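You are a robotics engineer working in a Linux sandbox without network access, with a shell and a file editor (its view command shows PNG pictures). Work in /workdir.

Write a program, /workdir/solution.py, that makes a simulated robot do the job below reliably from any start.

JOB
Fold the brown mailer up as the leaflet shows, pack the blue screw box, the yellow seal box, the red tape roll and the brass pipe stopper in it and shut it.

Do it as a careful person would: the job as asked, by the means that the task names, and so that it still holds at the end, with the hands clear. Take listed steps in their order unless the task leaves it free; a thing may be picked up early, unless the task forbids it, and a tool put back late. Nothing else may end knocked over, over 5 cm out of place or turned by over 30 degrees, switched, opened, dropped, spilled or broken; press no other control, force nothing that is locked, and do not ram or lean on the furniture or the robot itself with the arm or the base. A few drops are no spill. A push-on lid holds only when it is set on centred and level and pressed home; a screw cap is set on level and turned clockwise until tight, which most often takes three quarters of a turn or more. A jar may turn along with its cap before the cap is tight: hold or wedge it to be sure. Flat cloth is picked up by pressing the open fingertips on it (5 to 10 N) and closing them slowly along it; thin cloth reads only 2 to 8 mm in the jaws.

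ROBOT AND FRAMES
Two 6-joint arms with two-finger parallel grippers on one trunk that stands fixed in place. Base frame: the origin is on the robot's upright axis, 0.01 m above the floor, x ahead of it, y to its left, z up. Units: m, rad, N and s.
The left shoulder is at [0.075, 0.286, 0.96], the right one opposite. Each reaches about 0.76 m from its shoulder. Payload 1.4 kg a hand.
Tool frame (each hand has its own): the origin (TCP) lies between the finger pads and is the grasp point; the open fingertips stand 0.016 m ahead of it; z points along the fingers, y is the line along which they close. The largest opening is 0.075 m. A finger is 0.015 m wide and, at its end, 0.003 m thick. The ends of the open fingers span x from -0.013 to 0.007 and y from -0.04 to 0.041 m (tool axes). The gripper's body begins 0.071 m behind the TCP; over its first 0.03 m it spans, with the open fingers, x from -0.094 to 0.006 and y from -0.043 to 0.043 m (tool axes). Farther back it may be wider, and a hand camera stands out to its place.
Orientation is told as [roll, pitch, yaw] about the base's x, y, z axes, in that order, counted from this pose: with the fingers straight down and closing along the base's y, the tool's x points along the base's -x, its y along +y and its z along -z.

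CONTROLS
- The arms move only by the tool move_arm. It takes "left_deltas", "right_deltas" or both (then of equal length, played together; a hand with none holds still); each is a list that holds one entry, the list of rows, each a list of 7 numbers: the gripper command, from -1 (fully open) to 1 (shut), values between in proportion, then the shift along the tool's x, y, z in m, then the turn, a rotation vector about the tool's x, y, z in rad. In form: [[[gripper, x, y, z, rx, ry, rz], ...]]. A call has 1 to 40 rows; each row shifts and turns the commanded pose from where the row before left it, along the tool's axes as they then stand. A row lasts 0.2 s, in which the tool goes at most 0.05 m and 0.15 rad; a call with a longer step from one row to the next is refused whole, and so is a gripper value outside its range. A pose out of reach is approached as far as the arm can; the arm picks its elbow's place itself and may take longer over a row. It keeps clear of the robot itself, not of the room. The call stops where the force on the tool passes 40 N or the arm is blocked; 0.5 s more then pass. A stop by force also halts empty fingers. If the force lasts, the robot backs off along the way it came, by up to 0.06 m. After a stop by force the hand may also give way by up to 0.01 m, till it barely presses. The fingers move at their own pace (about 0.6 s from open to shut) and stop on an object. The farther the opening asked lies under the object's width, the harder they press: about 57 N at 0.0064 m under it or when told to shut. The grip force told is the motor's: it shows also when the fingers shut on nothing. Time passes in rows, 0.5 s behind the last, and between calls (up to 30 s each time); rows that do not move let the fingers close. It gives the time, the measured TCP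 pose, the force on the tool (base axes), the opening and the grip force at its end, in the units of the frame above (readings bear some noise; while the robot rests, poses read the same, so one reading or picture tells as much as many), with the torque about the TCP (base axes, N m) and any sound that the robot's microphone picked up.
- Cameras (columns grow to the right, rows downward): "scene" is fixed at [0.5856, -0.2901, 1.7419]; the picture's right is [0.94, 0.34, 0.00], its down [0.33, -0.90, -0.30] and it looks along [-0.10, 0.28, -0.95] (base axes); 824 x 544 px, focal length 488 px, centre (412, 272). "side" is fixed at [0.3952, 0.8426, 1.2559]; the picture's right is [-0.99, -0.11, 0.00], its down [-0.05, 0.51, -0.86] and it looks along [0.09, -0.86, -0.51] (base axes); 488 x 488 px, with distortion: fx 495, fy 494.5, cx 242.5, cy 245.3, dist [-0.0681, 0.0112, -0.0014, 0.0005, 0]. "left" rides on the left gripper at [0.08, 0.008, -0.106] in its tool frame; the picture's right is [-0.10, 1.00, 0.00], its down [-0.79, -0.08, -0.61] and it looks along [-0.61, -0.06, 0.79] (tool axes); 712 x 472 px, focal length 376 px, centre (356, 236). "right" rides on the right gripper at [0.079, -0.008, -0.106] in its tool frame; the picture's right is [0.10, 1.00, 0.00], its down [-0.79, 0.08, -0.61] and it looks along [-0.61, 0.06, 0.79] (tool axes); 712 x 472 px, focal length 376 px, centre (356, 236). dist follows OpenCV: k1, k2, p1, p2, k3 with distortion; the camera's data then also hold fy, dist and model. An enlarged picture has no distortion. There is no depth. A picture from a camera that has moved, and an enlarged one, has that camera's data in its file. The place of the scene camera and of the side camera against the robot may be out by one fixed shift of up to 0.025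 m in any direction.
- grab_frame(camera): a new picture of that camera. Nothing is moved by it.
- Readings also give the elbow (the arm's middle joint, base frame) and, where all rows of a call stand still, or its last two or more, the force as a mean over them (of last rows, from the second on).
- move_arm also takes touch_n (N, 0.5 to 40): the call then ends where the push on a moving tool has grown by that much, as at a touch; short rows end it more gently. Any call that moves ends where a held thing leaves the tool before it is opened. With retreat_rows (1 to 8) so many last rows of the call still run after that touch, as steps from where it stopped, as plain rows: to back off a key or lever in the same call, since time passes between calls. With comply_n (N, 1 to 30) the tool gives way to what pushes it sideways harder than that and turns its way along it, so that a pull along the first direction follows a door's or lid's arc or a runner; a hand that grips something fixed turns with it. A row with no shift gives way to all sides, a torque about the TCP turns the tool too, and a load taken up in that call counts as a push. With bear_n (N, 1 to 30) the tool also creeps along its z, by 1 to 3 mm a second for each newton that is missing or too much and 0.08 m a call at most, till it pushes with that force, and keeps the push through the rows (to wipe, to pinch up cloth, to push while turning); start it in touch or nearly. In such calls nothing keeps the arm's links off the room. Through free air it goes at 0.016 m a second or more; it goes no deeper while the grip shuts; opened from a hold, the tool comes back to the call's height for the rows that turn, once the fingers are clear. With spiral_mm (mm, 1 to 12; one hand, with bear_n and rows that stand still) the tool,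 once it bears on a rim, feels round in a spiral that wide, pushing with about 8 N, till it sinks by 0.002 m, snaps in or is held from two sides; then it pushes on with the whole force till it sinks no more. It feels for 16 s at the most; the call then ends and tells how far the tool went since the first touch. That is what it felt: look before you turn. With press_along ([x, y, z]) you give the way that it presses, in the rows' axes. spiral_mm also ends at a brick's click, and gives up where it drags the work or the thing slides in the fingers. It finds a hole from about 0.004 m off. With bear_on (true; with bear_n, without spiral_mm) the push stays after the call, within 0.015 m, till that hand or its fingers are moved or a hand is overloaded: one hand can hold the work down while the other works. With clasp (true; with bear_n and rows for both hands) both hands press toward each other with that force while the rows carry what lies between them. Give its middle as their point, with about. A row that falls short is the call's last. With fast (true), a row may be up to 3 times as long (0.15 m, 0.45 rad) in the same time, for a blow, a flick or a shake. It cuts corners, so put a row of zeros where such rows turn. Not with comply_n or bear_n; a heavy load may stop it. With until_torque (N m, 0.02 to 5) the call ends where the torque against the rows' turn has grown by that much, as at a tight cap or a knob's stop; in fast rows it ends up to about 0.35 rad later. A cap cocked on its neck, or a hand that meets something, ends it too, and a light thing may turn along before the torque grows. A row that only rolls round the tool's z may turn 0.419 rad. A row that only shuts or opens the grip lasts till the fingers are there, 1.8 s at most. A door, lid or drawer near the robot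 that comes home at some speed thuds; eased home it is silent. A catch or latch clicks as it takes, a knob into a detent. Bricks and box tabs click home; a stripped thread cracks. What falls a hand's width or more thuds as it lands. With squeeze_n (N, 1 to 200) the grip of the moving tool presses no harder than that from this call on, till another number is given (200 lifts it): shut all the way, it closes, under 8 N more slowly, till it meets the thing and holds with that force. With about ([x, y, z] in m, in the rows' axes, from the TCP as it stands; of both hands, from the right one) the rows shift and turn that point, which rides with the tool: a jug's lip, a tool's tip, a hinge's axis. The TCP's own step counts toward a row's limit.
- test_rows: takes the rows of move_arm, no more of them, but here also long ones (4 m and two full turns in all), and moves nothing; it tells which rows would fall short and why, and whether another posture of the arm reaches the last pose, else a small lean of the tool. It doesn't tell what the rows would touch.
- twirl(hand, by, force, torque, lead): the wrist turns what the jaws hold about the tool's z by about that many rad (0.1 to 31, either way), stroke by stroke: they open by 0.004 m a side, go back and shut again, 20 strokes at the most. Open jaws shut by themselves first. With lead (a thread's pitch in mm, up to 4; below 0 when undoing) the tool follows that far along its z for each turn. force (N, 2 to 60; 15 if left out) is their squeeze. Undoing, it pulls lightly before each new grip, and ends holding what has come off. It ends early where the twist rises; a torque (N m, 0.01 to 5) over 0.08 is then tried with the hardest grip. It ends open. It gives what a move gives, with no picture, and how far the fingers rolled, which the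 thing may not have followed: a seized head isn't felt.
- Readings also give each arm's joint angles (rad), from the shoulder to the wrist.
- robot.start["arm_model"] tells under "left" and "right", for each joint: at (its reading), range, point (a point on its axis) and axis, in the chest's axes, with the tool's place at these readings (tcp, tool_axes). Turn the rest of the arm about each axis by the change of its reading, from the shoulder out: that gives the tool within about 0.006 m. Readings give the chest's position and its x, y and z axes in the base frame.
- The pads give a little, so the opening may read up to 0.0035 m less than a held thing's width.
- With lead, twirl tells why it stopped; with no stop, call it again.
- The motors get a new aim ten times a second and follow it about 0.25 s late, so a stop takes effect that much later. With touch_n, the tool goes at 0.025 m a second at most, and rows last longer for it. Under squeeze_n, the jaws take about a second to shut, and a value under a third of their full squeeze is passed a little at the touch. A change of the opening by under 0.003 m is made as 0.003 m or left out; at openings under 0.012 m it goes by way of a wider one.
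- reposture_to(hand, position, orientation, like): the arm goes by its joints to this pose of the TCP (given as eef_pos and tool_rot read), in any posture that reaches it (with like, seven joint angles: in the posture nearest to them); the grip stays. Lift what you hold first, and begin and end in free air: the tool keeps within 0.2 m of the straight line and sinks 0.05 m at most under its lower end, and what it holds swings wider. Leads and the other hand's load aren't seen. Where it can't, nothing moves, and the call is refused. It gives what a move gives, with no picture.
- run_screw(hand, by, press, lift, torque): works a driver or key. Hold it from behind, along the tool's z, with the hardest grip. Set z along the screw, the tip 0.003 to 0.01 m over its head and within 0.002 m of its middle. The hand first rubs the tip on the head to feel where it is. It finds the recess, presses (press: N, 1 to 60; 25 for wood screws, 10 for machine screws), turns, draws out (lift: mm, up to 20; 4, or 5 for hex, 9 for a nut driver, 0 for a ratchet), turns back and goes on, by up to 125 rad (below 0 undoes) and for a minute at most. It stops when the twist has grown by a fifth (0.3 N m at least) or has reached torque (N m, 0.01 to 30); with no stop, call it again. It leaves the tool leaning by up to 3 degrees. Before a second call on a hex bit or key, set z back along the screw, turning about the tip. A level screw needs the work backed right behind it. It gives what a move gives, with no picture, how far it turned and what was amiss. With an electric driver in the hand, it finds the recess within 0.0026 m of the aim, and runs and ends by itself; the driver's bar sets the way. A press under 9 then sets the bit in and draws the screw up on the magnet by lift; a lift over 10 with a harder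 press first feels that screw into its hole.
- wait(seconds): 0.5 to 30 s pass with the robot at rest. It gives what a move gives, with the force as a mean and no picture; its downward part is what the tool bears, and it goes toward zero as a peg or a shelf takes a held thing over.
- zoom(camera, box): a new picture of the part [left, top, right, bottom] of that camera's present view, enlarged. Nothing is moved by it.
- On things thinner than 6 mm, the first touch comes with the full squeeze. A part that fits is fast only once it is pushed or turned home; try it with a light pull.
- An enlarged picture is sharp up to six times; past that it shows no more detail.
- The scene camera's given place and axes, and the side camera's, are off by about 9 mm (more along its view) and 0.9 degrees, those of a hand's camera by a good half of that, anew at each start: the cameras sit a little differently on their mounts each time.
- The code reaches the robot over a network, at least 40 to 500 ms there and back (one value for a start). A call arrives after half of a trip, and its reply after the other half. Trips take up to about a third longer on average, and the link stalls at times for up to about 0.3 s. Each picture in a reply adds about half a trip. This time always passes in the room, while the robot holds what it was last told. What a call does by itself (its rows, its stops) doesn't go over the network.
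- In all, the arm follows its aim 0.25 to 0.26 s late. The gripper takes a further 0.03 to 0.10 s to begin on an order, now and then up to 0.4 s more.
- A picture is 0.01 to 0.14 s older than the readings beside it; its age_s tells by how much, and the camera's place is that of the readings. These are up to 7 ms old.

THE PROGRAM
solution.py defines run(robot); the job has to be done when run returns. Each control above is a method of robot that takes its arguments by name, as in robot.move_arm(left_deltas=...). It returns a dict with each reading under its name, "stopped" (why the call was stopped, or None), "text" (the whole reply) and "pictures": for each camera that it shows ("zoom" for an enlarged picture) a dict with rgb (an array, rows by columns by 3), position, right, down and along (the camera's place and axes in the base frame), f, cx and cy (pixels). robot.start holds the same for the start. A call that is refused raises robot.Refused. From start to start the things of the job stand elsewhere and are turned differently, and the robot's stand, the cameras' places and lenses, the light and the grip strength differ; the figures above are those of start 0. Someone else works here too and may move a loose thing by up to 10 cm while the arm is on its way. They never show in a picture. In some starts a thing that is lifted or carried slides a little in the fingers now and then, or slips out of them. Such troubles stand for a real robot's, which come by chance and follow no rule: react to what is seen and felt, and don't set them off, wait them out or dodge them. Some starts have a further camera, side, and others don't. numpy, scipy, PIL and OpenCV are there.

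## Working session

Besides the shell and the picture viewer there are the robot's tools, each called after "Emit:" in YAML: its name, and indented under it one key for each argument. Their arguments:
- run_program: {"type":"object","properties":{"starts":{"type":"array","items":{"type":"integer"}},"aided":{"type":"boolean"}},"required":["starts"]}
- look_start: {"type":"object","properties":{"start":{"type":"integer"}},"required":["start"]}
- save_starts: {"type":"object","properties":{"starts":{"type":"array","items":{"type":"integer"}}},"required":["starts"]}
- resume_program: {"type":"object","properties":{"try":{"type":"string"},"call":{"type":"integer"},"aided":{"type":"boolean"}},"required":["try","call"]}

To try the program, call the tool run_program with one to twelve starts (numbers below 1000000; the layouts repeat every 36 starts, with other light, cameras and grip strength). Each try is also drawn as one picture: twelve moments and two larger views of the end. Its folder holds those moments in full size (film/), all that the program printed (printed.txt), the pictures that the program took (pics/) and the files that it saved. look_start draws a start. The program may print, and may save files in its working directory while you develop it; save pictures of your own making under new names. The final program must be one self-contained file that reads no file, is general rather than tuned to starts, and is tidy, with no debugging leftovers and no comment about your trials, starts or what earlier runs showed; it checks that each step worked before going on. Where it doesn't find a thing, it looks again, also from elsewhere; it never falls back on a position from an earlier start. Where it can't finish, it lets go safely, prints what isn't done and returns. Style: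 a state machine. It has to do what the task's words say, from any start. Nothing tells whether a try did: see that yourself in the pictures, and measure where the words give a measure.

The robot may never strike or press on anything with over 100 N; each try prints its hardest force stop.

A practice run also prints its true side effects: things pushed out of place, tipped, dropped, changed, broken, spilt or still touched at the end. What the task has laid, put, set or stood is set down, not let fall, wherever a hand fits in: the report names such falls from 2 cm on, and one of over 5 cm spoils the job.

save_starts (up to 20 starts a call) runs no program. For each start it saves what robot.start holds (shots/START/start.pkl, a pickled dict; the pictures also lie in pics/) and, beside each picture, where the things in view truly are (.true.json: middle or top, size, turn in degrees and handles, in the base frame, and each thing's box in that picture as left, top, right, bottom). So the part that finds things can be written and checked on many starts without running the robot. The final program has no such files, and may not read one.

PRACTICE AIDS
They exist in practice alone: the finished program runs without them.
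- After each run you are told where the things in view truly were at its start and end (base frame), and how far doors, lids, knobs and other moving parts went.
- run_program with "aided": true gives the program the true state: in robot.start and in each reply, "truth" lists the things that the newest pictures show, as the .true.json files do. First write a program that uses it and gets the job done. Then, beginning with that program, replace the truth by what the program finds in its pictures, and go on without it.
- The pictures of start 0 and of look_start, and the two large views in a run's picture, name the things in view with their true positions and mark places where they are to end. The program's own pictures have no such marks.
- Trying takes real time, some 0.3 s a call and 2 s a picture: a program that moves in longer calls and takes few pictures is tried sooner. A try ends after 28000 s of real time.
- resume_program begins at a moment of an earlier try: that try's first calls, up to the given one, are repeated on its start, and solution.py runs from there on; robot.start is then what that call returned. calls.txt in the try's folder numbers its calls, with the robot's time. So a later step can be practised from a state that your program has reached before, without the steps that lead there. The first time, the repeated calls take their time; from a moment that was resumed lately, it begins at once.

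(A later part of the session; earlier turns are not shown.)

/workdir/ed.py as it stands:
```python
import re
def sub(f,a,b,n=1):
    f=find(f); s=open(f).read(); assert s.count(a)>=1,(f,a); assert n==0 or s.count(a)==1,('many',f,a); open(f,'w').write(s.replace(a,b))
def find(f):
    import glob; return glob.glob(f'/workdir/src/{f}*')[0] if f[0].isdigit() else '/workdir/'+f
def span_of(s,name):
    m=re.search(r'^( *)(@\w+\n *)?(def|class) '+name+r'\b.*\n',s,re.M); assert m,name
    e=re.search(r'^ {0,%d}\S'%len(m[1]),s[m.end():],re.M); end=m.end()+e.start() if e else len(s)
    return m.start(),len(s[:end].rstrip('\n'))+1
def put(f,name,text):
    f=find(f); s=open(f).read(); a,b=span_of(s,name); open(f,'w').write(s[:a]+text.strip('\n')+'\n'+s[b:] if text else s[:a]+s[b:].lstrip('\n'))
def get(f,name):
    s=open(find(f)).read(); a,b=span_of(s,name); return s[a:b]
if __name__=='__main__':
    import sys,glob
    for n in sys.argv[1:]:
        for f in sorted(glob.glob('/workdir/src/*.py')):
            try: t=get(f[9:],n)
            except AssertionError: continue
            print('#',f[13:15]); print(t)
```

```bash
cd /workdir; cat /tmp/p36.txt | cut -c1-150 | grep -v ": ok" ; grep -c ": ok" /tmp/p36.txt; python3 ed.py swing_ear pinching pinch; for s in 1010 1012; do awk '{printf "%s%s", ($1%50==0?" ["$1"]":""), ($4=="move_arm"?"m":$4=="wait"?"W":$4=="zoom"?"z":"g")}' runs/147_start$s/calls.txt; echo; done
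```

```text
1: FAIL crease_back_wall/['crease_back', 'take_back', 'choose', 'choose', 'within_reach']: the hands do not reach the work 351s cb:295,78,-44 le:315,4
35
# 70
    def swing_ear(self, side):
        """Takes an ear of the standing front wall from above, turns it about its crease and leaves the wall upright."""
        name, down, top, rest = f'{side} front ear', SIGN[side], 160, 94

        def at(jaws, angle, wall, height=38, grip=0):
            step = jaws.on_flap(angle, 33, 0, grip, down * (23.5 - height)).folding({name: angle})
            return self.along(step, name, {'front wall': wall})

        def steps(jaws):
            first = self.angles[name]
            start = max(22, first)
            return [*(jaws(start - 90, CARD, 0, 34 * cos(first), 34 * sin(first), grip=50, y=down * (23.5 - height))
                      for height in (90, 38)),
                    *[at(jaws, start, 88)] * 3, *(at(jaws, angle, 89) for angle in np.linspace(start, top, 8)),
                    *(at(jaws, angle, 90.5) for angle in np.linspace(top, rest, 5)[1:]),
                    *[at(jaws, rest, 90.5, grip=30)] * 2, at(jaws, rest, 86, 90, OPEN)]
        jaws = self.choose([crease(name, self.angles)], steps, self.presser, pitches=down * np.arange(60, 121, 10))
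        self.press(*jaws.partners)
        self.take(jaws, steps(jaws)[:5])
        jaws.move(steps(jaws)[5:13])
        self.dwell()
        self.see('swung')
        jaws.expect()
        jaws.move(steps(jaws)[13:])
        self.angles.update({name: rest, 'front wall': 87})
        self.recognise(self.view(jaws.side), {name: range(40, 104, 4)})
        self.withdraw(other(jaws.side))

# 70
    def pinching(self, jaws, name, tilt, depth=20, spare=9):
        """The steps that straddle a raised flap, and those that close on it, which turns it to 90 + tilt."""
        length, start = span(name), self.angles[name]
        depth = min(depth, (length * sin(start) - 1 - spare * abs(sin(tilt))) / cos(tilt))

        def closing(angle, push, more=None, deep=depth):
            width = min(OPEN, depth * np.tan((90 + tilt - angle) * DEG) + CARD)
            return jaws(tilt, width, 1, length * cos(angle) + deep * sin(tilt) + FACE,
                        length * sin(angle) - deep * cos(tilt), (0, -push),
                        min(OPEN, width + more) if more else 0).folding({name: angle})
        return ([closing(start, 0, 2 * spare + 10, -20), closing(start, 0, 2 * spare)],
                [closing(start, 0)] * 3 + [closing(start + (90 + tilt - start) * part ** 1.5, 3)
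                                           for part in np.linspace(.2, 1, 8)])

# 70
    def pinch(self, jaws, name, tilt):
        """Takes a raised flap by its faces; gives the grip's distance from the crease."""
        straddle, close = self.pinching(jaws, name, tilt)
        self.travel(jaws.side, straddle[0])
        jaws.move(straddle[1:])
        close = [step.moved(shift(z=np.clip(jaws.arm.force[2] / 5 - 1, 0, 3))) for step in close]     # off the table
        jaws.move(close, squeeze=25)
        jaws.move(close[-1:] * 2)
        jaws.expect(slack=9)
        return jaws.tip()[2] / cos(tilt) - 5 * abs(sin(jaws.pitch))

mmgzmgmgmgmgmmgmgmgmgmgzzgzmgmgzmgmmmmmmmmmmmmmmz [50]mgmmmmmmmmmmmmmmzmgmmmmmmmmmmmmmmzmgmgzmgmgmgmgmgm [100]gmgmgmgmmgmgmgmgmgmgmgmgmmmmmmmmmmmzgzzgzmgmzmgmmg [150]mmmmmWmgmzmgmmgmmmmmWmgmzmgmmgmmmmmWmgmzmgmmmgmmmm [200]mWmgmmzmgmmgmmmmmmWmgmzmgmmmzmgmmgmmmmmWmgmzmgmmmm [250]mmWmgmzmgmmmmmmWmgmzmgmmmmmmWmgmzmgmmmmmWmmmzzmmmm [300]mmmmmzmmmmmmmmmzmmmmmmmmmzmmmmmmmmmzmmmmm
mmgzmgmgmgmmgmgmgmgzgzgzmmmmmmmmmmmmmzmmmmmmmmmmm [50]mmzgzmgmgmgmgmgmgmgmgmmgmgmgmgmgmgmgmgmgzmmmmmmmmm [100]mzzmmmmmmmmmmmmmzmgmmmmmWmgmzmgmmmmmWmgmzmgmmmmmWm [150]gmzmgmmmmmWmgmzmgmmmmmWmgmzmgmmmmmWmgmzmgmmmmmWmgm [200]zmgmmmmmmmWmgmzmgmmmmmmWmgmzmmmmmWmgmzmmmmmmmmmmmm [250]mzmmmmmmmmmmmmmzmmmmmWmgmzmmmmmzmmmmmmWmgmmzmmmmmm [300]zmmmmWmmmzzmmmmmzzmmmmmmmWmgmmmzmmmmmmmWmgmmmzzmmm [350]mzmmmmmWmmmmmmmmmmmmmmmmmmmmmzmmmmmmmWmmmmmmmmmmmm [400]mmmmmmmmmmzzgzgzgzgzzzmmmmmzmgmmmmmzzzmgmmmmmmmmmm [450]zzmgmmmmmmmmmzzmgmmmmmmmzzmgmmmmmmmmmzzgzmmmmmmmzm [500]gmmmzzmgmmmmmmmmmmmzzgzgzmgmmgm
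```

View /workdir/runs/147_start1010/film.png

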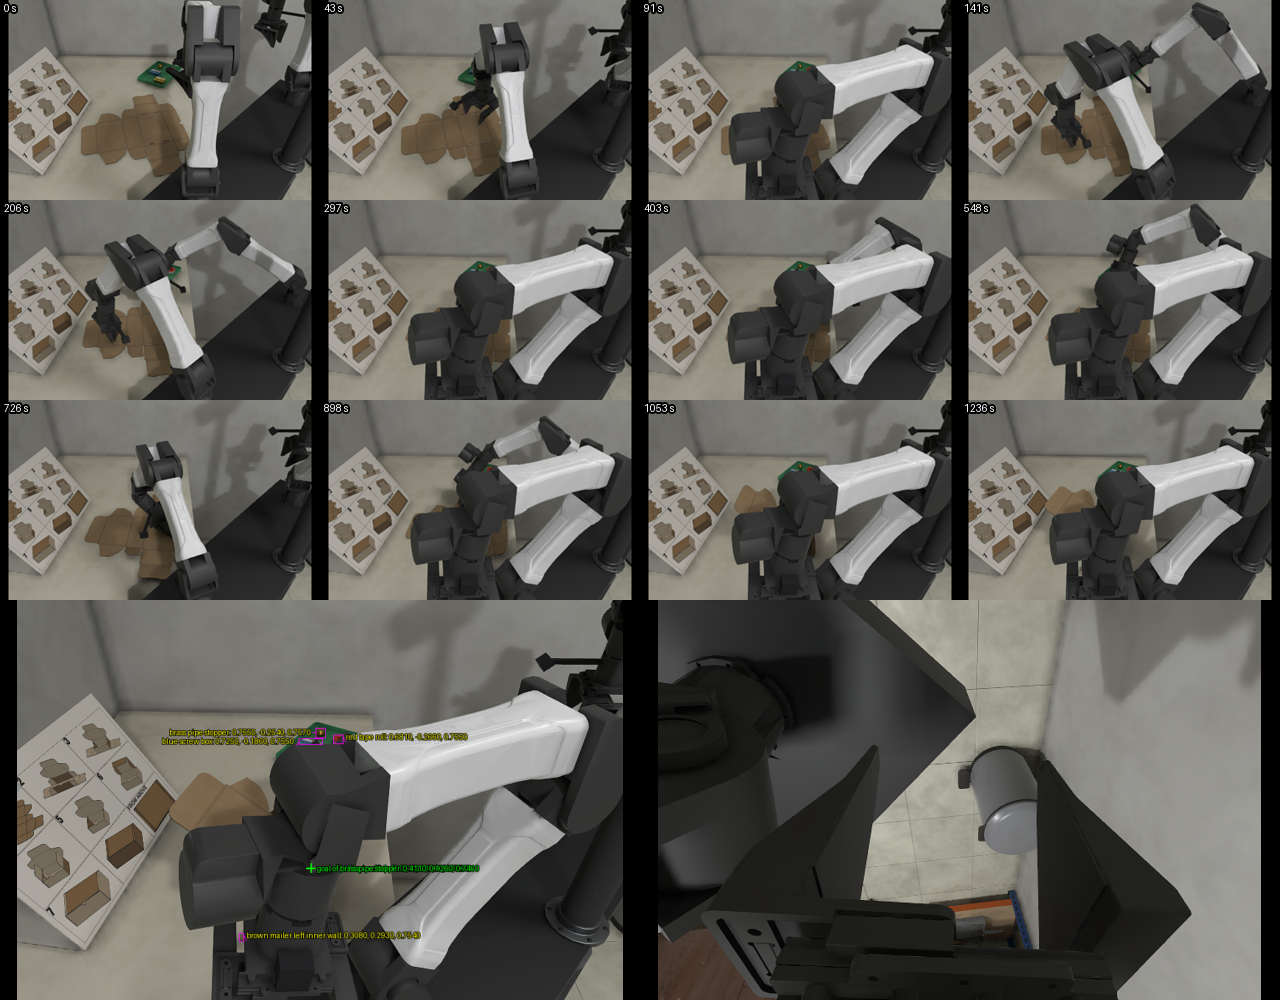

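```bash
cd /workdir && ls runs/147_start1010/pics/*.png | sed 's#.*/##' | grep -E "zoom|scene" | tr '\n' ' '; F=$(ls runs/147_start1010/pics/*zoom.png); python3 mont.py 2 0.9 runs/147_start1010/pics/000_scene.png $(echo "$F" | sed -n '1p;9p;$p'); cat src/40_vision.py | sed -n '1,200p'
```

```text
000_scene.png 005_scene.png 006_zoom.png 034_scene.png 035_zoom.png 036_zoom.png 038_zoom.png 045_scene.png 046_zoom.png 069_zoom.png 090_zoom.png 111_zoom.png 116_scene.png 117_zoom.png 171_zoom.png 172_scene.png 173_zoom.png 174_zoom.png 176_zoom.png 180_zoom.png 197_zoom.png 214_zoom.png 230_zoom.png 249_zoom.png 266_zoom.png 272_zoom.png 289_zoom.png 303_zoom.png 317_zoom.png 331_zoom.png 344_zoom.png 345_zoom.png 356_zoom.png 367_zoom.png 377_zoom.png 388_zoom.png # ---------------------------------------------------------------- pictures

BROWN = .34     # log(red / blue) of the card beyond that of grey things


def camera_pose(picture):
    return axes(np.array(picture['position']) * 1000, picture['right'], picture['along'])


def disc(size):
    return cv2.getStructuringElement(cv2.MORPH_ELLIPSE, (size, size))


class View:
    """A picture with its camera and its colour features; tints counts the colours in that camera's earlier ones."""

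    def __init__(self, picture, pose, tints=0):
        self.pose, self.rgb = pose, np.asarray(picture['rgb'])
        self.focal = np.array([picture['f'], picture.get('fy') or picture['f']])
        self.centre = np.array([picture['cx'], picture['cy']])
        self.size = np.array(self.rgb.shape[1::-1])
        if picture.get('dist') is not None:
            lens = np.r_[np.c_[np.diag(self.focal), self.centre - .5], [Z]]
            self.rgb = cv2.undistort(self.rgb, lens, np.array(picture['dist'], float))
        red, green, blue = np.moveaxis(cv2.GaussianBlur(self.rgb.astype(np.float32), (0, 0), .7) + 3, -1, 0)
        self.light = np.log((red + green + blue) / 3)
        warm, fresh = np.log(red / blue), np.log(green / np.sqrt(red * blue))
        self.fresh = fresh - np.median(fresh[abs(fresh) < .15])
        self.tints = tints + np.histogram(warm[(green > 60) & (red < 250) & (abs(self.fresh) < .1)], 100, (-.2, .8))[0]
        counts = ndimage.gaussian_filter1d(self.tints * 1., 2) + 1
        grey = -.195 + .01 * np.argmax(np.sqrt(counts[:50]) + np.sqrt(counts[34:84]))
        self.warm = warm - np.float32(grey)
        likely = (abs(self.fresh) < .1) & (self.warm < 2 * BROWN)
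        self.card = np.clip(self.warm / BROWN, 0, 1) * likely
        self.brown = red - np.float32(np.exp(grey)) * blue
        self.seen = np.ones(red.shape, np.float32)

    def project(self, points, pose=None):
        local = apply(inv(self.pose if pose is None else pose), points)
        depth = local[..., 2]
        return self.centre + self.focal * local[..., :2] / np.maximum(depth, 1)[..., None], depth

    def pixels(self):
        return np.stack(np.meshgrid(*map(np.arange, self.size)), -1) + .5

    def rays(self, pixels):
        flat = (np.asarray(pixels, float) - self.centre) / self.focal
        return np.concatenate([flat, np.ones(flat.shape[:-1] + (1,))], -1) @ self.pose[:3, :3].T

    def on_plane(self, pixels, height):
        rays = self.rays(pixels)
        return self.pose[:3, 3] + rays * ((height - self.pose[2, 3]) / np.minimum(rays[..., 2:], -1e-3))

    @staticmethod
    def sample(image, pixels):
        pixels = np.clip(pixels - .5, -9, 9999).astype(np.float32)
        return cv2.remap(image, pixels.reshape(len(pixels), -1, 2), None, cv2.INTER_LINEAR).reshape(pixels.shape[:-1])

    def coloured(self, hues):
        hue = (np.arctan2(self.fresh, self.warm) / DEG - hues[0]) % 360
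        mask = ((hue < hues[1] - hues[0]) & (np.hypot(self.fresh, self.warm - .15) > .5)).astype(np.uint8)
        return cv2.morphologyEx(cv2.morphologyEx(mask, cv2.MORPH_OPEN, disc(3)), cv2.MORPH_CLOSE, disc(5))

    def hide_balls(self, centres, radii):
        for pixel, depth, radius in zip(*self.project(centres), radii):
            if depth > radius + 20:
                cv2.circle(self.seen, pixel.astype(int).tolist(), int(self.focal[0] * (radius + 14) / depth), 0, -1)

    def hide_box(self, corners):
        ends = (np.array(corners) - self.pose[:3, 3])[:, None, None] / self.rays(self.pixels())
        self.seen[np.maximum(ends.min(0).max(-1), 0) < ends.max(0).min(-1)] = 0

    def hide_hand(self, tool, width):
        blade = [(7, -1, 17), (-6, -1, 17), (7, 4, 17), (-6, 4, 17),
                 (7, -1, -66), (-80, -1, -66), (7, 26, -66), (-80, 26, -66)]
        body = list(product((9, -99), (-max(44, width / 2 + 26), max(44, width / 2 + 26)), (-63, -110)))
        for corners in [(np.array(blade) + [0, width / 2, 0]) * [1, k, 1] for k in (1, -1)] + [body]:
            hull = cv2.convexHull(self.project(apply(tool, corners))[0].astype(np.int32))
            cv2.fillPoly(self.seen, [hull], 0)
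            cv2.polylines(self.seen, [hull], True, 0, 9)


def find_apex(view, near):
    """The pixel of the fingertip that points up the picture near this one."""
    left, top = int(near[0]) - 36, int(near[1]) - 36
    patch = cv2.GaussianBlur(view.rgb[top:top + 84, left:left + 72, 0].astype(np.float32), (0, 0), .6)
    patch = cv2.resize(patch, None, fx=4, fy=4, interpolation=cv2.INTER_CUBIC)
    dark, bright = np.percentile(patch[-40:], 10), np.median(patch[:120])
    limit = dark + .4 * (bright - dark)
    for _ in range(3):
        labels, _ = ndimage.label(cv2.morphologyEx((patch < limit).astype(np.uint8), cv2.MORPH_OPEN,
                                                   cv2.getStructuringElement(cv2.MORPH_ELLIPSE, (13, 13))))
        counts = np.bincount(labels[-1], minlength=2)[1:]
        rows, columns = np.nonzero(labels == counts.argmax() + 1)
        if not counts.any() or rows.min() < 8:
            return None
        end = rows.min()
        crown = columns[rows < end + 14]
        middle = int(crown.mean())
        dark = np.median(patch[rows, columns][rows < end + 50])
        bright = np.median(patch[max(0, end - 24):end - 6, max(0, middle - 24):middle + 24])
        limit = (dark + bright) / 2
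    if bright < 1.5 * dark or np.ptp(crown) > 44:
        return None
    return np.array([left + (crown.mean() + .5) / 4, top + np.sort(rows)[12] / 4])


def find_camera_place(view, mount):
    """Where on the tool the hand's camera sits, by the tips of the open fingers."""
    tips = np.array([(6, -OPEN / 2 - 1.5, 15.5), (6, OPEN / 2 + 1.5, 15.5)])
    pixels = [find_apex(view, near) for near in view.project(tips, mount)[0]]
    if any(pixel is None for pixel in pixels):
        return None
    rays = view.rays(pixels) @ view.pose[:3, :3] @ mount[:3, :3].T
    lengths = np.linalg.lstsq(np.c_[-rays[0], rays[1]], tips[1] - tips[0], rcond=None)[0]
    return (tips - rays * lengths[:, None]).mean(0)


class Rims:
    """The rims of the mailer that a view should show: outlines, and cut edges in front of card."""

    def __init__(self, view, place, angles):
        frames, eye = place @ panel_frames(angles), view.pose[:3, 3]
        own = frames[EDGE_PANEL]
        middle, face = carried(own, EDGE_POINT), own[:, :3, 2]
        out = carried(own, EDGE_OUT) - own[:, :3, 3]
        raised = middle[:, 2] > place[2, 3] + 6
        bare = EDGE_CUT & raised & (dot(out, unit(eye - middle)) > .3)
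        lift = np.sign(dot(face, eye - middle)) * CARD / 2 * ~bare
        points = middle + face * lift[:, None]
        pixel, depth = view.project(points)
        normal = unit((view.project(points + cross(face, out))[0] - pixel)[:, ::-1] * [-1, 1])
        normal *= np.sign(dot(normal, view.project(points + out)[0] - pixel))[:, None]
        shown = (depth > 30) & (view.sample(view.seen, pixel) > .9) & (first_hit(frames, eye, points) > 1 - 5 / depth)
        beside = normal * np.clip(2 * view.focal[0] / np.maximum(depth, 1), 2, 5)[:, None]
        outer, inner = (np.isfinite(first_hit(frames, eye, eye + view.rays(pixel + k * beside))) for k in (1, -2))
        outline = inner & ~outer
        keep = shown & (outline | bare)
        self.panel, self.flat = EDGE_PANEL[keep], (EDGE_POINT + lift[:, None] * Z)[keep]
        self.pixel, self.normal, self.outline, self.depth = pixel[keep], normal[keep], outline[keep], depth[keep]
        crowd = np.exp(-(cdist(self.pixel, self.pixel) * self.depth / view.focal[0]) ** 2 / 8).sum(1)
        self.worth = np.minimum(1, 1.7 / crowd)         # points that fall together count as one

    def search(self, view, reach):
        """For each rim point how many pixels outward the picture shows it, and how clearly."""
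        blur = max(1., reach / 10)
        steps = np.arange(-reach - 3 * blur - 4, reach + 3 * blur + 4.1, .5)
        line = self.pixel[:, None] + self.normal[:, None] * steps[:, None]
        beside = 1.5 * self.normal[:, None, ::-1] * [-1, 1]

        def profile(image, sigma, order=0):
            values = sum(view.sample(image, line + k * beside) for k in (-1, 0, 1)) / 3
            return ndimage.gaussian_filter1d(values, 2 * sigma, 1, order) * (5 * sigma) ** order
        step = np.clip(-profile(view.card, blur + 1, 1), 0, 1)
        sharp = -profile(view.brown, blur, 1) / np.maximum(profile(view.brown, blur).max(1, keepdims=True), 8)
        groove = profile(view.light, max(blur, 2), 2) * profile(view.card, 5) * .8
        score = np.where(self.outline[:, None], np.minimum(3 * step, 1) * sharp, groove)
        score *= (profile(view.seen, blur + 1) > .97) * (abs(steps) <= reach)
        rows, best = np.arange(len(score)), (score * (1 - .4 * (steps / reach) ** 2)).argmax(1)
        before, peak, after = (score[rows, best + k] for k in (-1, 0, 1))
        fine = np.clip(.25 * (before - after) / np.minimum(before - 2 * peak + after, -1e-6), -.5, .5)
        return steps[best] + fine, peak * (before > 0) * (after > 0)


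def find_mailer(view, place, angles, reach, turns):
    """The mailer's rough place on the table, up to reach away and turned by one of the turns."""
    cell, half = 3, 120
    span = np.arange(-half - reach // cell, half + reach // cell + 1) * cell
    ground = apply(place, np.stack([*np.meshgrid(span, span), np.zeros((len(span),) * 2)], -1))
    pixels, depth = view.project(ground)
    shown = (np.clip(4 * view.sample(view.card, pixels) - 2, -1, 1) * view.sample(view.seen, pixels) * (depth > 30))
    inner = ground[reach // cell:, reach // cell:][:2 * half + 1, :2 * half + 1]
    shape = np.isfinite(first_hit(place @ panel_frames(angles), view.pose[:3, 3], inner.reshape(-1, 3)))
    shape = shape.reshape(inner.shape[:2]).astype(np.float32)
    found = []
    for angle in turns:
        turned = cv2.warpAffine(shape, cv2.getRotationMatrix2D((half, half), -float(angle), 1), shape.shape)
        scores = cv2.matchTemplate(shown.astype(np.float32), turned, cv2.TM_CCORR)
        away = span[half:len(span) - half]
        scores -= .5 * np.hypot(*np.meshgrid(away, away)) + abs(angle)
        row, column = np.unravel_index(scores.argmax(), scores.shape)
        found.append((scores.max(), away[column], away[row], 0, angle))
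    return place @ level(*max(found)[1:])


def find_angle(view, place, angles, name, choices):
    """Of the choices, the fold angle at which the picture shows most of the rims that move with it."""
    def score(angle):
        rims = Rims(view, place, {**angles, name: angle})
        return dot(np.minimum(rims.search(view, 5)[1], .6) - .15, rims.worth) if len(rims.panel) else 0
    return max(choices, key=score)


@dataclass
class Fit:
    place: np.ndarray
    angles: dict
    matched: np.ndarray     # rim points of each panel that the picture shows where they should be
    share: float            # of all rim points that it should show
```

View /workdir/pics/m.png

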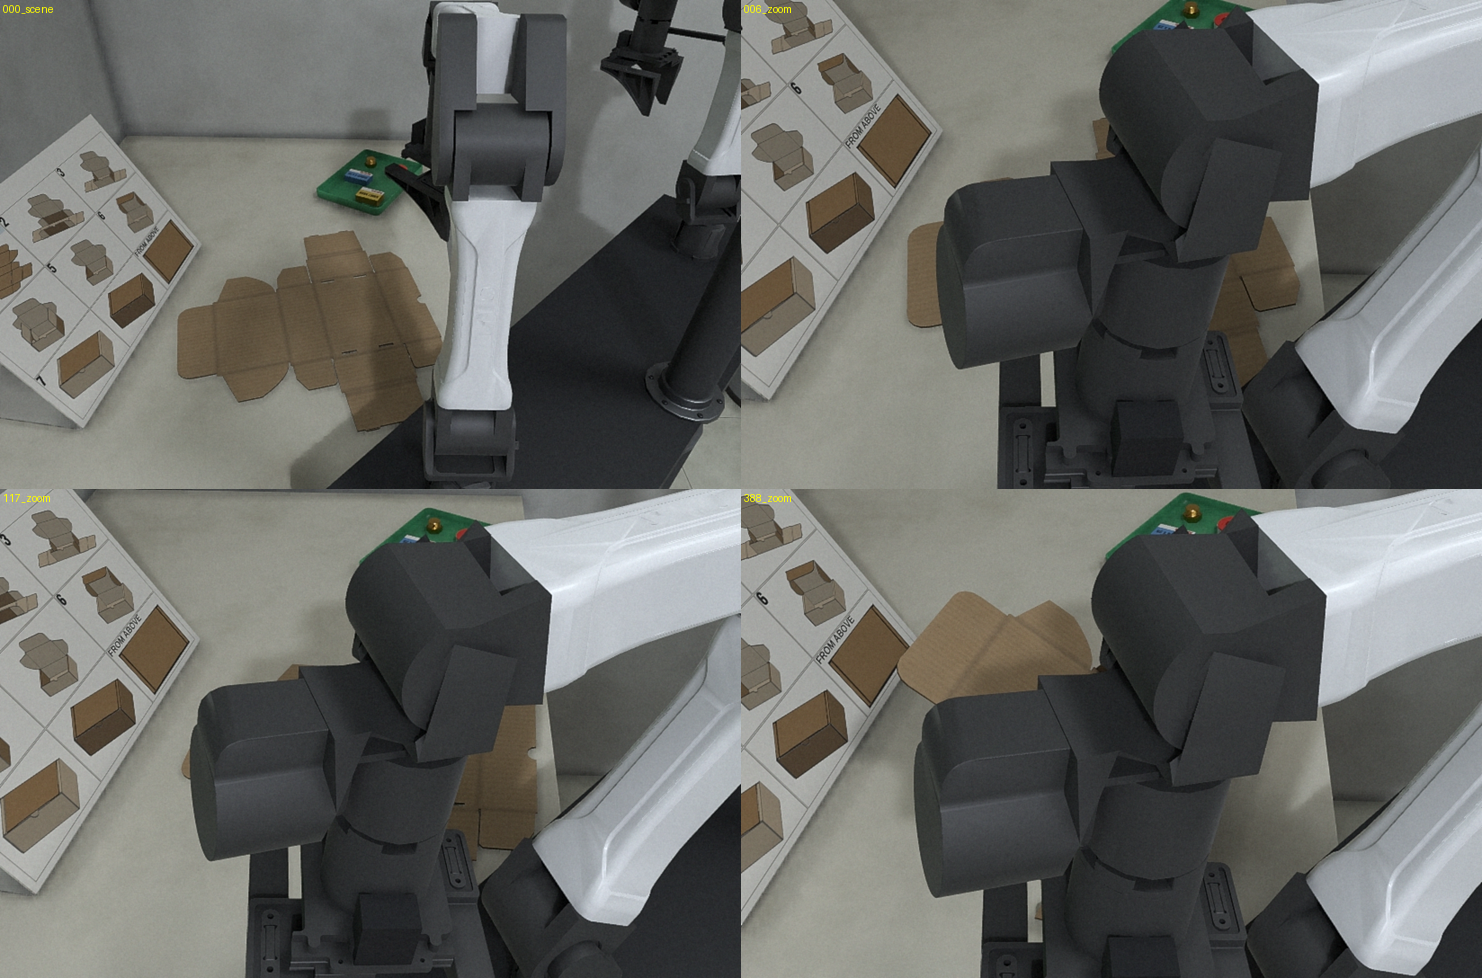

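```bash
cd /workdir && cat src/50_cell.py | sed -n '1,135p'; python3 ed.py park view hover search overviews; grep -n PARKED src/*.py
```

```text
# ---------------------------------------------------------------- moving and looking

PARKED = np.array([-65, -38, 130, 78, 90, 80]) * DEG       # folded up over the trunk
LEAFLET = 290       # height of the leaflet, which leans back on its stand


def other(side):
    return SIDES[side == 'left']


class Cell:
    """The robot at the table, and what it knows about the mailer."""

    def __init__(self, robot):
        self.robot = robot
        self.arms = {side: Arm(side, robot.start) for side in SIDES}
        self.place = level(380, 0, 750, 0)      # the middle of the arms' reach: where the search begins
        self.height = self.place[2, 3]
        self.angles = {}
        self.things, self.packed = {}, {}       # the loose things by name: on the table, and in the mailer's frame
        self.handled = None                     # the one that a hand is meant to touch
        self.leaflet = self.table = None        # fences round the leaflet and round what is known to be table
        self.lean = np.zeros(3)                 # of the leaflet
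        self.scene_error = np.eye(4)
        self.tints = dict.fromkeys(robot.start['pictures'], 0)
        self.shots = []
        self.heard = ''
        self.tries = 0                          # of the present piece of work that have failed

    def call(self, name, **arguments):
        reply = getattr(self.robot, name)(**arguments)
        self.heard += str(reply.get('heard', ''))
        for side, arm in self.arms.items():
            if side + '_eef_pos' in reply:
                arm.note(reply)
        return reply

    def send(self, orders, pace, spin, squeeze):
        """Plays lists of (pose, opening), one for each hand, with at most pace and spin to a row."""
        marks = {side: [(self.arms[side].order, None)] for side in orders}
        for k in range(max(map(len, orders.values()))):
            goals = {side: path[min(k, len(path) - 1)] for side, path in orders.items()}
            ways = [to_vector(inv(marks[side][-1][0]) @ goals[side][0]) for side in orders]
            count = int(max(max(norm(way[:3]) / pace, norm(way[3:]) / spin) for way in ways) - 1e-6) + 1
            for side, (pose, opening) in goals.items():
                marks[side] += [(between(marks[side][-1][0], pose, (i + 1) / count), opening) for i in range(count)]
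        rows = {side + '_deltas': [[[float(np.clip(1 - 2 * opening / OPEN, -1, 1)),
                                     *(to_vector(inv(last) @ pose) * np.repeat([.001, DEG], 3)).tolist()]
                                    for (last, _), (pose, opening) in zip(path, path[1:41])]]
                for side, path in marks.items()}
        reply = self.call('move_arm', **rows, squeeze_n=squeeze)
        trouble = reply['stopped'] or 'out of reach' in reply['text'] and 'a pose was out of reach'
        eased = (not any(arm.load for arm in self.arms.values())        # card that gives way feels like a loss
                 and re.search(r'row (\d+).*left the tool', trouble or ''))
        done = int(eased[1]) if eased else 40
        rest = {side: path[done + 1:] or path[-1:] for side, path in marks.items()}
        for side, arm in self.arms.items():
            if side in marks:
                arm.order, arm.opening = marks[side][:done + 1][-1]
                arm.squeeze = squeeze
            if reply['stopped'] or trouble and side in marks:
                rest.setdefault(side, [(arm.order, arm.opening)])
                arm.order = arm.read
        if trouble and not eased:
            raise Setback(trouble)
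        if eased or max(map(len, marks.values())) > done + 1:
            self.send(rest, pace, spin, squeeze)

    def move(self, paths, pace=12, spin=6, squeeze=200):
        """Takes each hand named in paths through its steps."""
        orders = {}
        for side, steps in paths.items():
            arm = self.arms[side]
            true, q = arm.aim(steps)
            if arm.leeway(q).min() < -.12 or self.room(side, (true, q), steps[0].width, None) < -10:
                raise Setback(f'the {side} arm cannot make this move')
            poses = arm.tool(np.clip(q, arm.low + .005, arm.high - .005))
            orders[side] = [(pose, step.width) for pose, step in zip(poses, steps)]
        self.send(orders, pace, spin, squeeze)

    def sweep(self, side, steps=None):
        """Centres and radii of balls that cover an arm along these steps, or as it stands: truly, and as it reads."""
        arm = self.arms[side]
        q = np.array(arm.aim(steps)) if steps else arm.joints(np.array([[arm.pose()] * 2, [arm.read, arm.order]]))
        centres, radii = arm.balls(q, max(step.width for step in steps) if steps else arm.width)
        return centres.reshape(2, -1, 3), np.tile(radii, q.shape[1])

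    def room(self, side, q, width, beside):
        """The least distance of the arm, at its true and its read angles, from the trunk, itself and the balls beside it."""
        centres, radii = self.arms[side].balls(np.array(q), width)
        nearest = np.min([box_distance(centres, *box) for box in TRUNK], 0)
        if beside:
            apart = [(cdist(mine.reshape(-1, 3), others) - beside[1]).min(1) for mine, others in zip(centres, beside[0])]
            nearest = np.minimum(nearest, np.reshape(apart, nearest.shape) - 4)
        camera = centres[..., [CAMERA], :]
        own = min(norm(centres[0, ..., -5:, :] - camera[0]).min() - radii[-1],
                  norm(camera - self.arms[side].shoulder).min() - SHOULDER)
        return min((nearest - radii).min(), own - radii[CAMERA])

    def clutter(self, points):
        """How far the points are from the loose things and from the leaflet."""
        far = [thing.distance(points) for name, thing in self.things.items() if name != self.handled]
        if self.leaflet is not None:
            high = points[..., 2:] - self.height
            far.append(np.maximum(outside(self.leaflet, points - high * self.lean) - 12, high[..., 0] - LEAFLET))
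        return np.min(far, 0, initial=1000)

    def clearance(self, side, q, step, first=0):
        """The least distance of the arm's balls from other things and, from the first on, from table and mailer."""
        centres, radii = self.arms[side].balls(q, step.width)
        frames = (self.place if step.place is None else step.place) @ panel_frames({**self.angles, **step.angles})
        nearest = np.minimum(card_distance(frames, centres), centres[..., 2] - self.place[2, 3])
        return min((nearest - radii)[..., first:].min(), (self.clutter(centres) - radii).min())

    def ease(self, side, steps, beside=None, first=BLADES):
        """How comfortably a hand can make these steps, its first balls touching the work; below 0 it cannot."""
        arm, width = self.arms[side], max(step.width for step in steps)
        leeway = arm.leeway(arm.undrifted(np.array([step.pose for step in steps])) - arm.offset).min()
        if leeway < -.05:
            return leeway - 1
        true, ordered = arm.aim(steps)
        ease = min(leeway, arm.leeway(ordered).min(), self.room(side, (true, ordered), width, beside) / 150)
        return ease if ease < 0 else min(ease, *(self.clearance(side, *part, first) / 20 for part in zip(true, steps)))

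    def find_way(self, side, step, margin):
        """The shortest way, as joint angles, on which a hand gets to a step with this margin all round, or None."""
        arm, beside = self.arms[side], self.sweep(other(side))
        ends = np.array([arm.joints(arm.order), arm.aim([step])[1][0]])
        hand = Step(step.pose, max(arm.width, step.width))

        def free(q):
            true = arm.true_angles(q)
            return np.array([self.room(side, (true, q), hand.width, beside), self.clearance(side, true, hand),
                             arm.leeway(q).min() * 500, 500 - abs(arm.tool(q)[..., 1, 3]).max()])

# 50
    def park(self, *sides):
        for arm in map(self.arms.get, sides):
            if abs(arm.joints(arm.read) - PARKED).max() > .15:
                self.travel(arm.side, Step(arm.tool(arm.true_angles(PARKED)), OPEN))

# 50
    def view(self, camera, box=None):
        """A new picture, with the parts that the robot hides marked."""
        reply = (self.call('grab_frame', camera=camera) if box is None else
                 self.call('zoom', camera=camera, box=[int(edge) for edge in box]))
        picture = reply['pictures'][camera if box is None else 'zoom']
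        if camera in SIDES:
            arm = self.arms[camera]
            view = View(picture, arm.pose(False) @ arm.mount, self.tints[camera])
            view.hide_hand(arm.pose(False), arm.width)
        else:
            error = self.scene_error if camera == 'scene' else np.eye(4)
            view = View(picture, error @ camera_pose(picture), self.tints[camera])
        self.tints[camera] = view.tints
        view.hide_box(TRUNK[0])
        for side, arm in self.arms.items():
            if side != camera:
                view.hide_balls(*arm.balls(arm.joints(arm.pose(False)), arm.width))
        return view

# 50
    def hover(self, side, point, lowest):
        """Takes a hand to where its camera looks down on a point; tells whether there is such a place."""
        shoulder = self.arms[side].shoulder
        away = (point - shoulder) * [1, 1, 0]
        for height, farthest in product((lowest, lowest + 50), (470, 420, 370)):
            x, y, _ = shoulder + unit(away) * np.clip(norm(away) - .8 * height + 35, 250, farthest)
            step = Step(level(x, y, self.height + height, heading(axes(X, away, Z))) @ turn(1, np.pi), OPEN)
            if self.ease(side, [step], first=0) > .05:
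                self.travel(side, step)
                return True
        return False

# 40
    def search(self, view, reach):
        """For each rim point how many pixels outward the picture shows it, and how clearly."""
        blur = max(1., reach / 10)
        steps = np.arange(-reach - 3 * blur - 4, reach + 3 * blur + 4.1, .5)
        line = self.pixel[:, None] + self.normal[:, None] * steps[:, None]
        beside = 1.5 * self.normal[:, None, ::-1] * [-1, 1]

        def profile(image, sigma, order=0):
            values = sum(view.sample(image, line + k * beside) for k in (-1, 0, 1)) / 3
            return ndimage.gaussian_filter1d(values, 2 * sigma, 1, order) * (5 * sigma) ** order
        step = np.clip(-profile(view.card, blur + 1, 1), 0, 1)
        sharp = -profile(view.brown, blur, 1) / np.maximum(profile(view.brown, blur).max(1, keepdims=True), 8)
        groove = profile(view.light, max(blur, 2), 2) * profile(view.card, 5) * .8
        score = np.where(self.outline[:, None], np.minimum(3 * step, 1) * sharp, groove)
        score *= (profile(view.seen, blur + 1) > .97) * (abs(steps) <= reach)
        rows, best = np.arange(len(score)), (score * (1 - .4 * (steps / reach) ** 2)).argmax(1)
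        before, peak, after = (score[rows, best + k] for k in (-1, 0, 1))
        fine = np.clip(.25 * (before - after) / np.minimum(before - 2 * peak + after, -1e-6), -.5, .5)
        return steps[best] + fine, peak * (before > 0) * (after > 0)

# 50
    def search(self, name):
        """Finds a loose thing: where it was, where any camera shows its colour, or from elsewhere."""
        def views():
            if name in self.things:
                yield self.overhead(last, radius)
            for camera in sorted(set(self.robot.start['pictures']) - set(SIDES)):
                for _, foot in find_patches(self.view(camera), kind, floor):
                    yield from islice(self.views(foot, radius), 1 if camera == 'scene' else 3)
            yield from self.views(last, 2 * radius)
        kind, floor, radius = KINDS[name], self.floor(name), 100 + KINDS[name].size[1] / 3
        last = self.things[name].frame[:3, 3] if name in self.things else self.place[:3, 3]
        self.park(*SIDES)
        for view in views():
            if found := find_thing(view, kind, floor):
                self.things[name] = found
                return True
        return False

# 50
    def overviews(self):
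        """Wide pictures of the table by the left hand, for what the scene camera does not show."""
        self.park(*SIDES)
        for bearing in (-15, 12, -45, 40):
            if self.hover('left', apply(level(*self.arms['left'].shoulder, bearing), 400 * X), 240):
                yield self.view('left')

src/50_cell.py:3:PARKED = np.array([-65, -38, 130, 78, 90, 80]) * DEG       # folded up over the trunk
src/50_cell.py:173:            if abs(arm.joints(arm.read) - PARKED).max() > .15:
src/50_cell.py:174:                self.travel(arm.side, Step(arm.tool(arm.true_angles(PARKED)), OPEN))
src/90_job.py:184:            if abs(arm.joints(arm.read) - PARKED).max() > .15:
```

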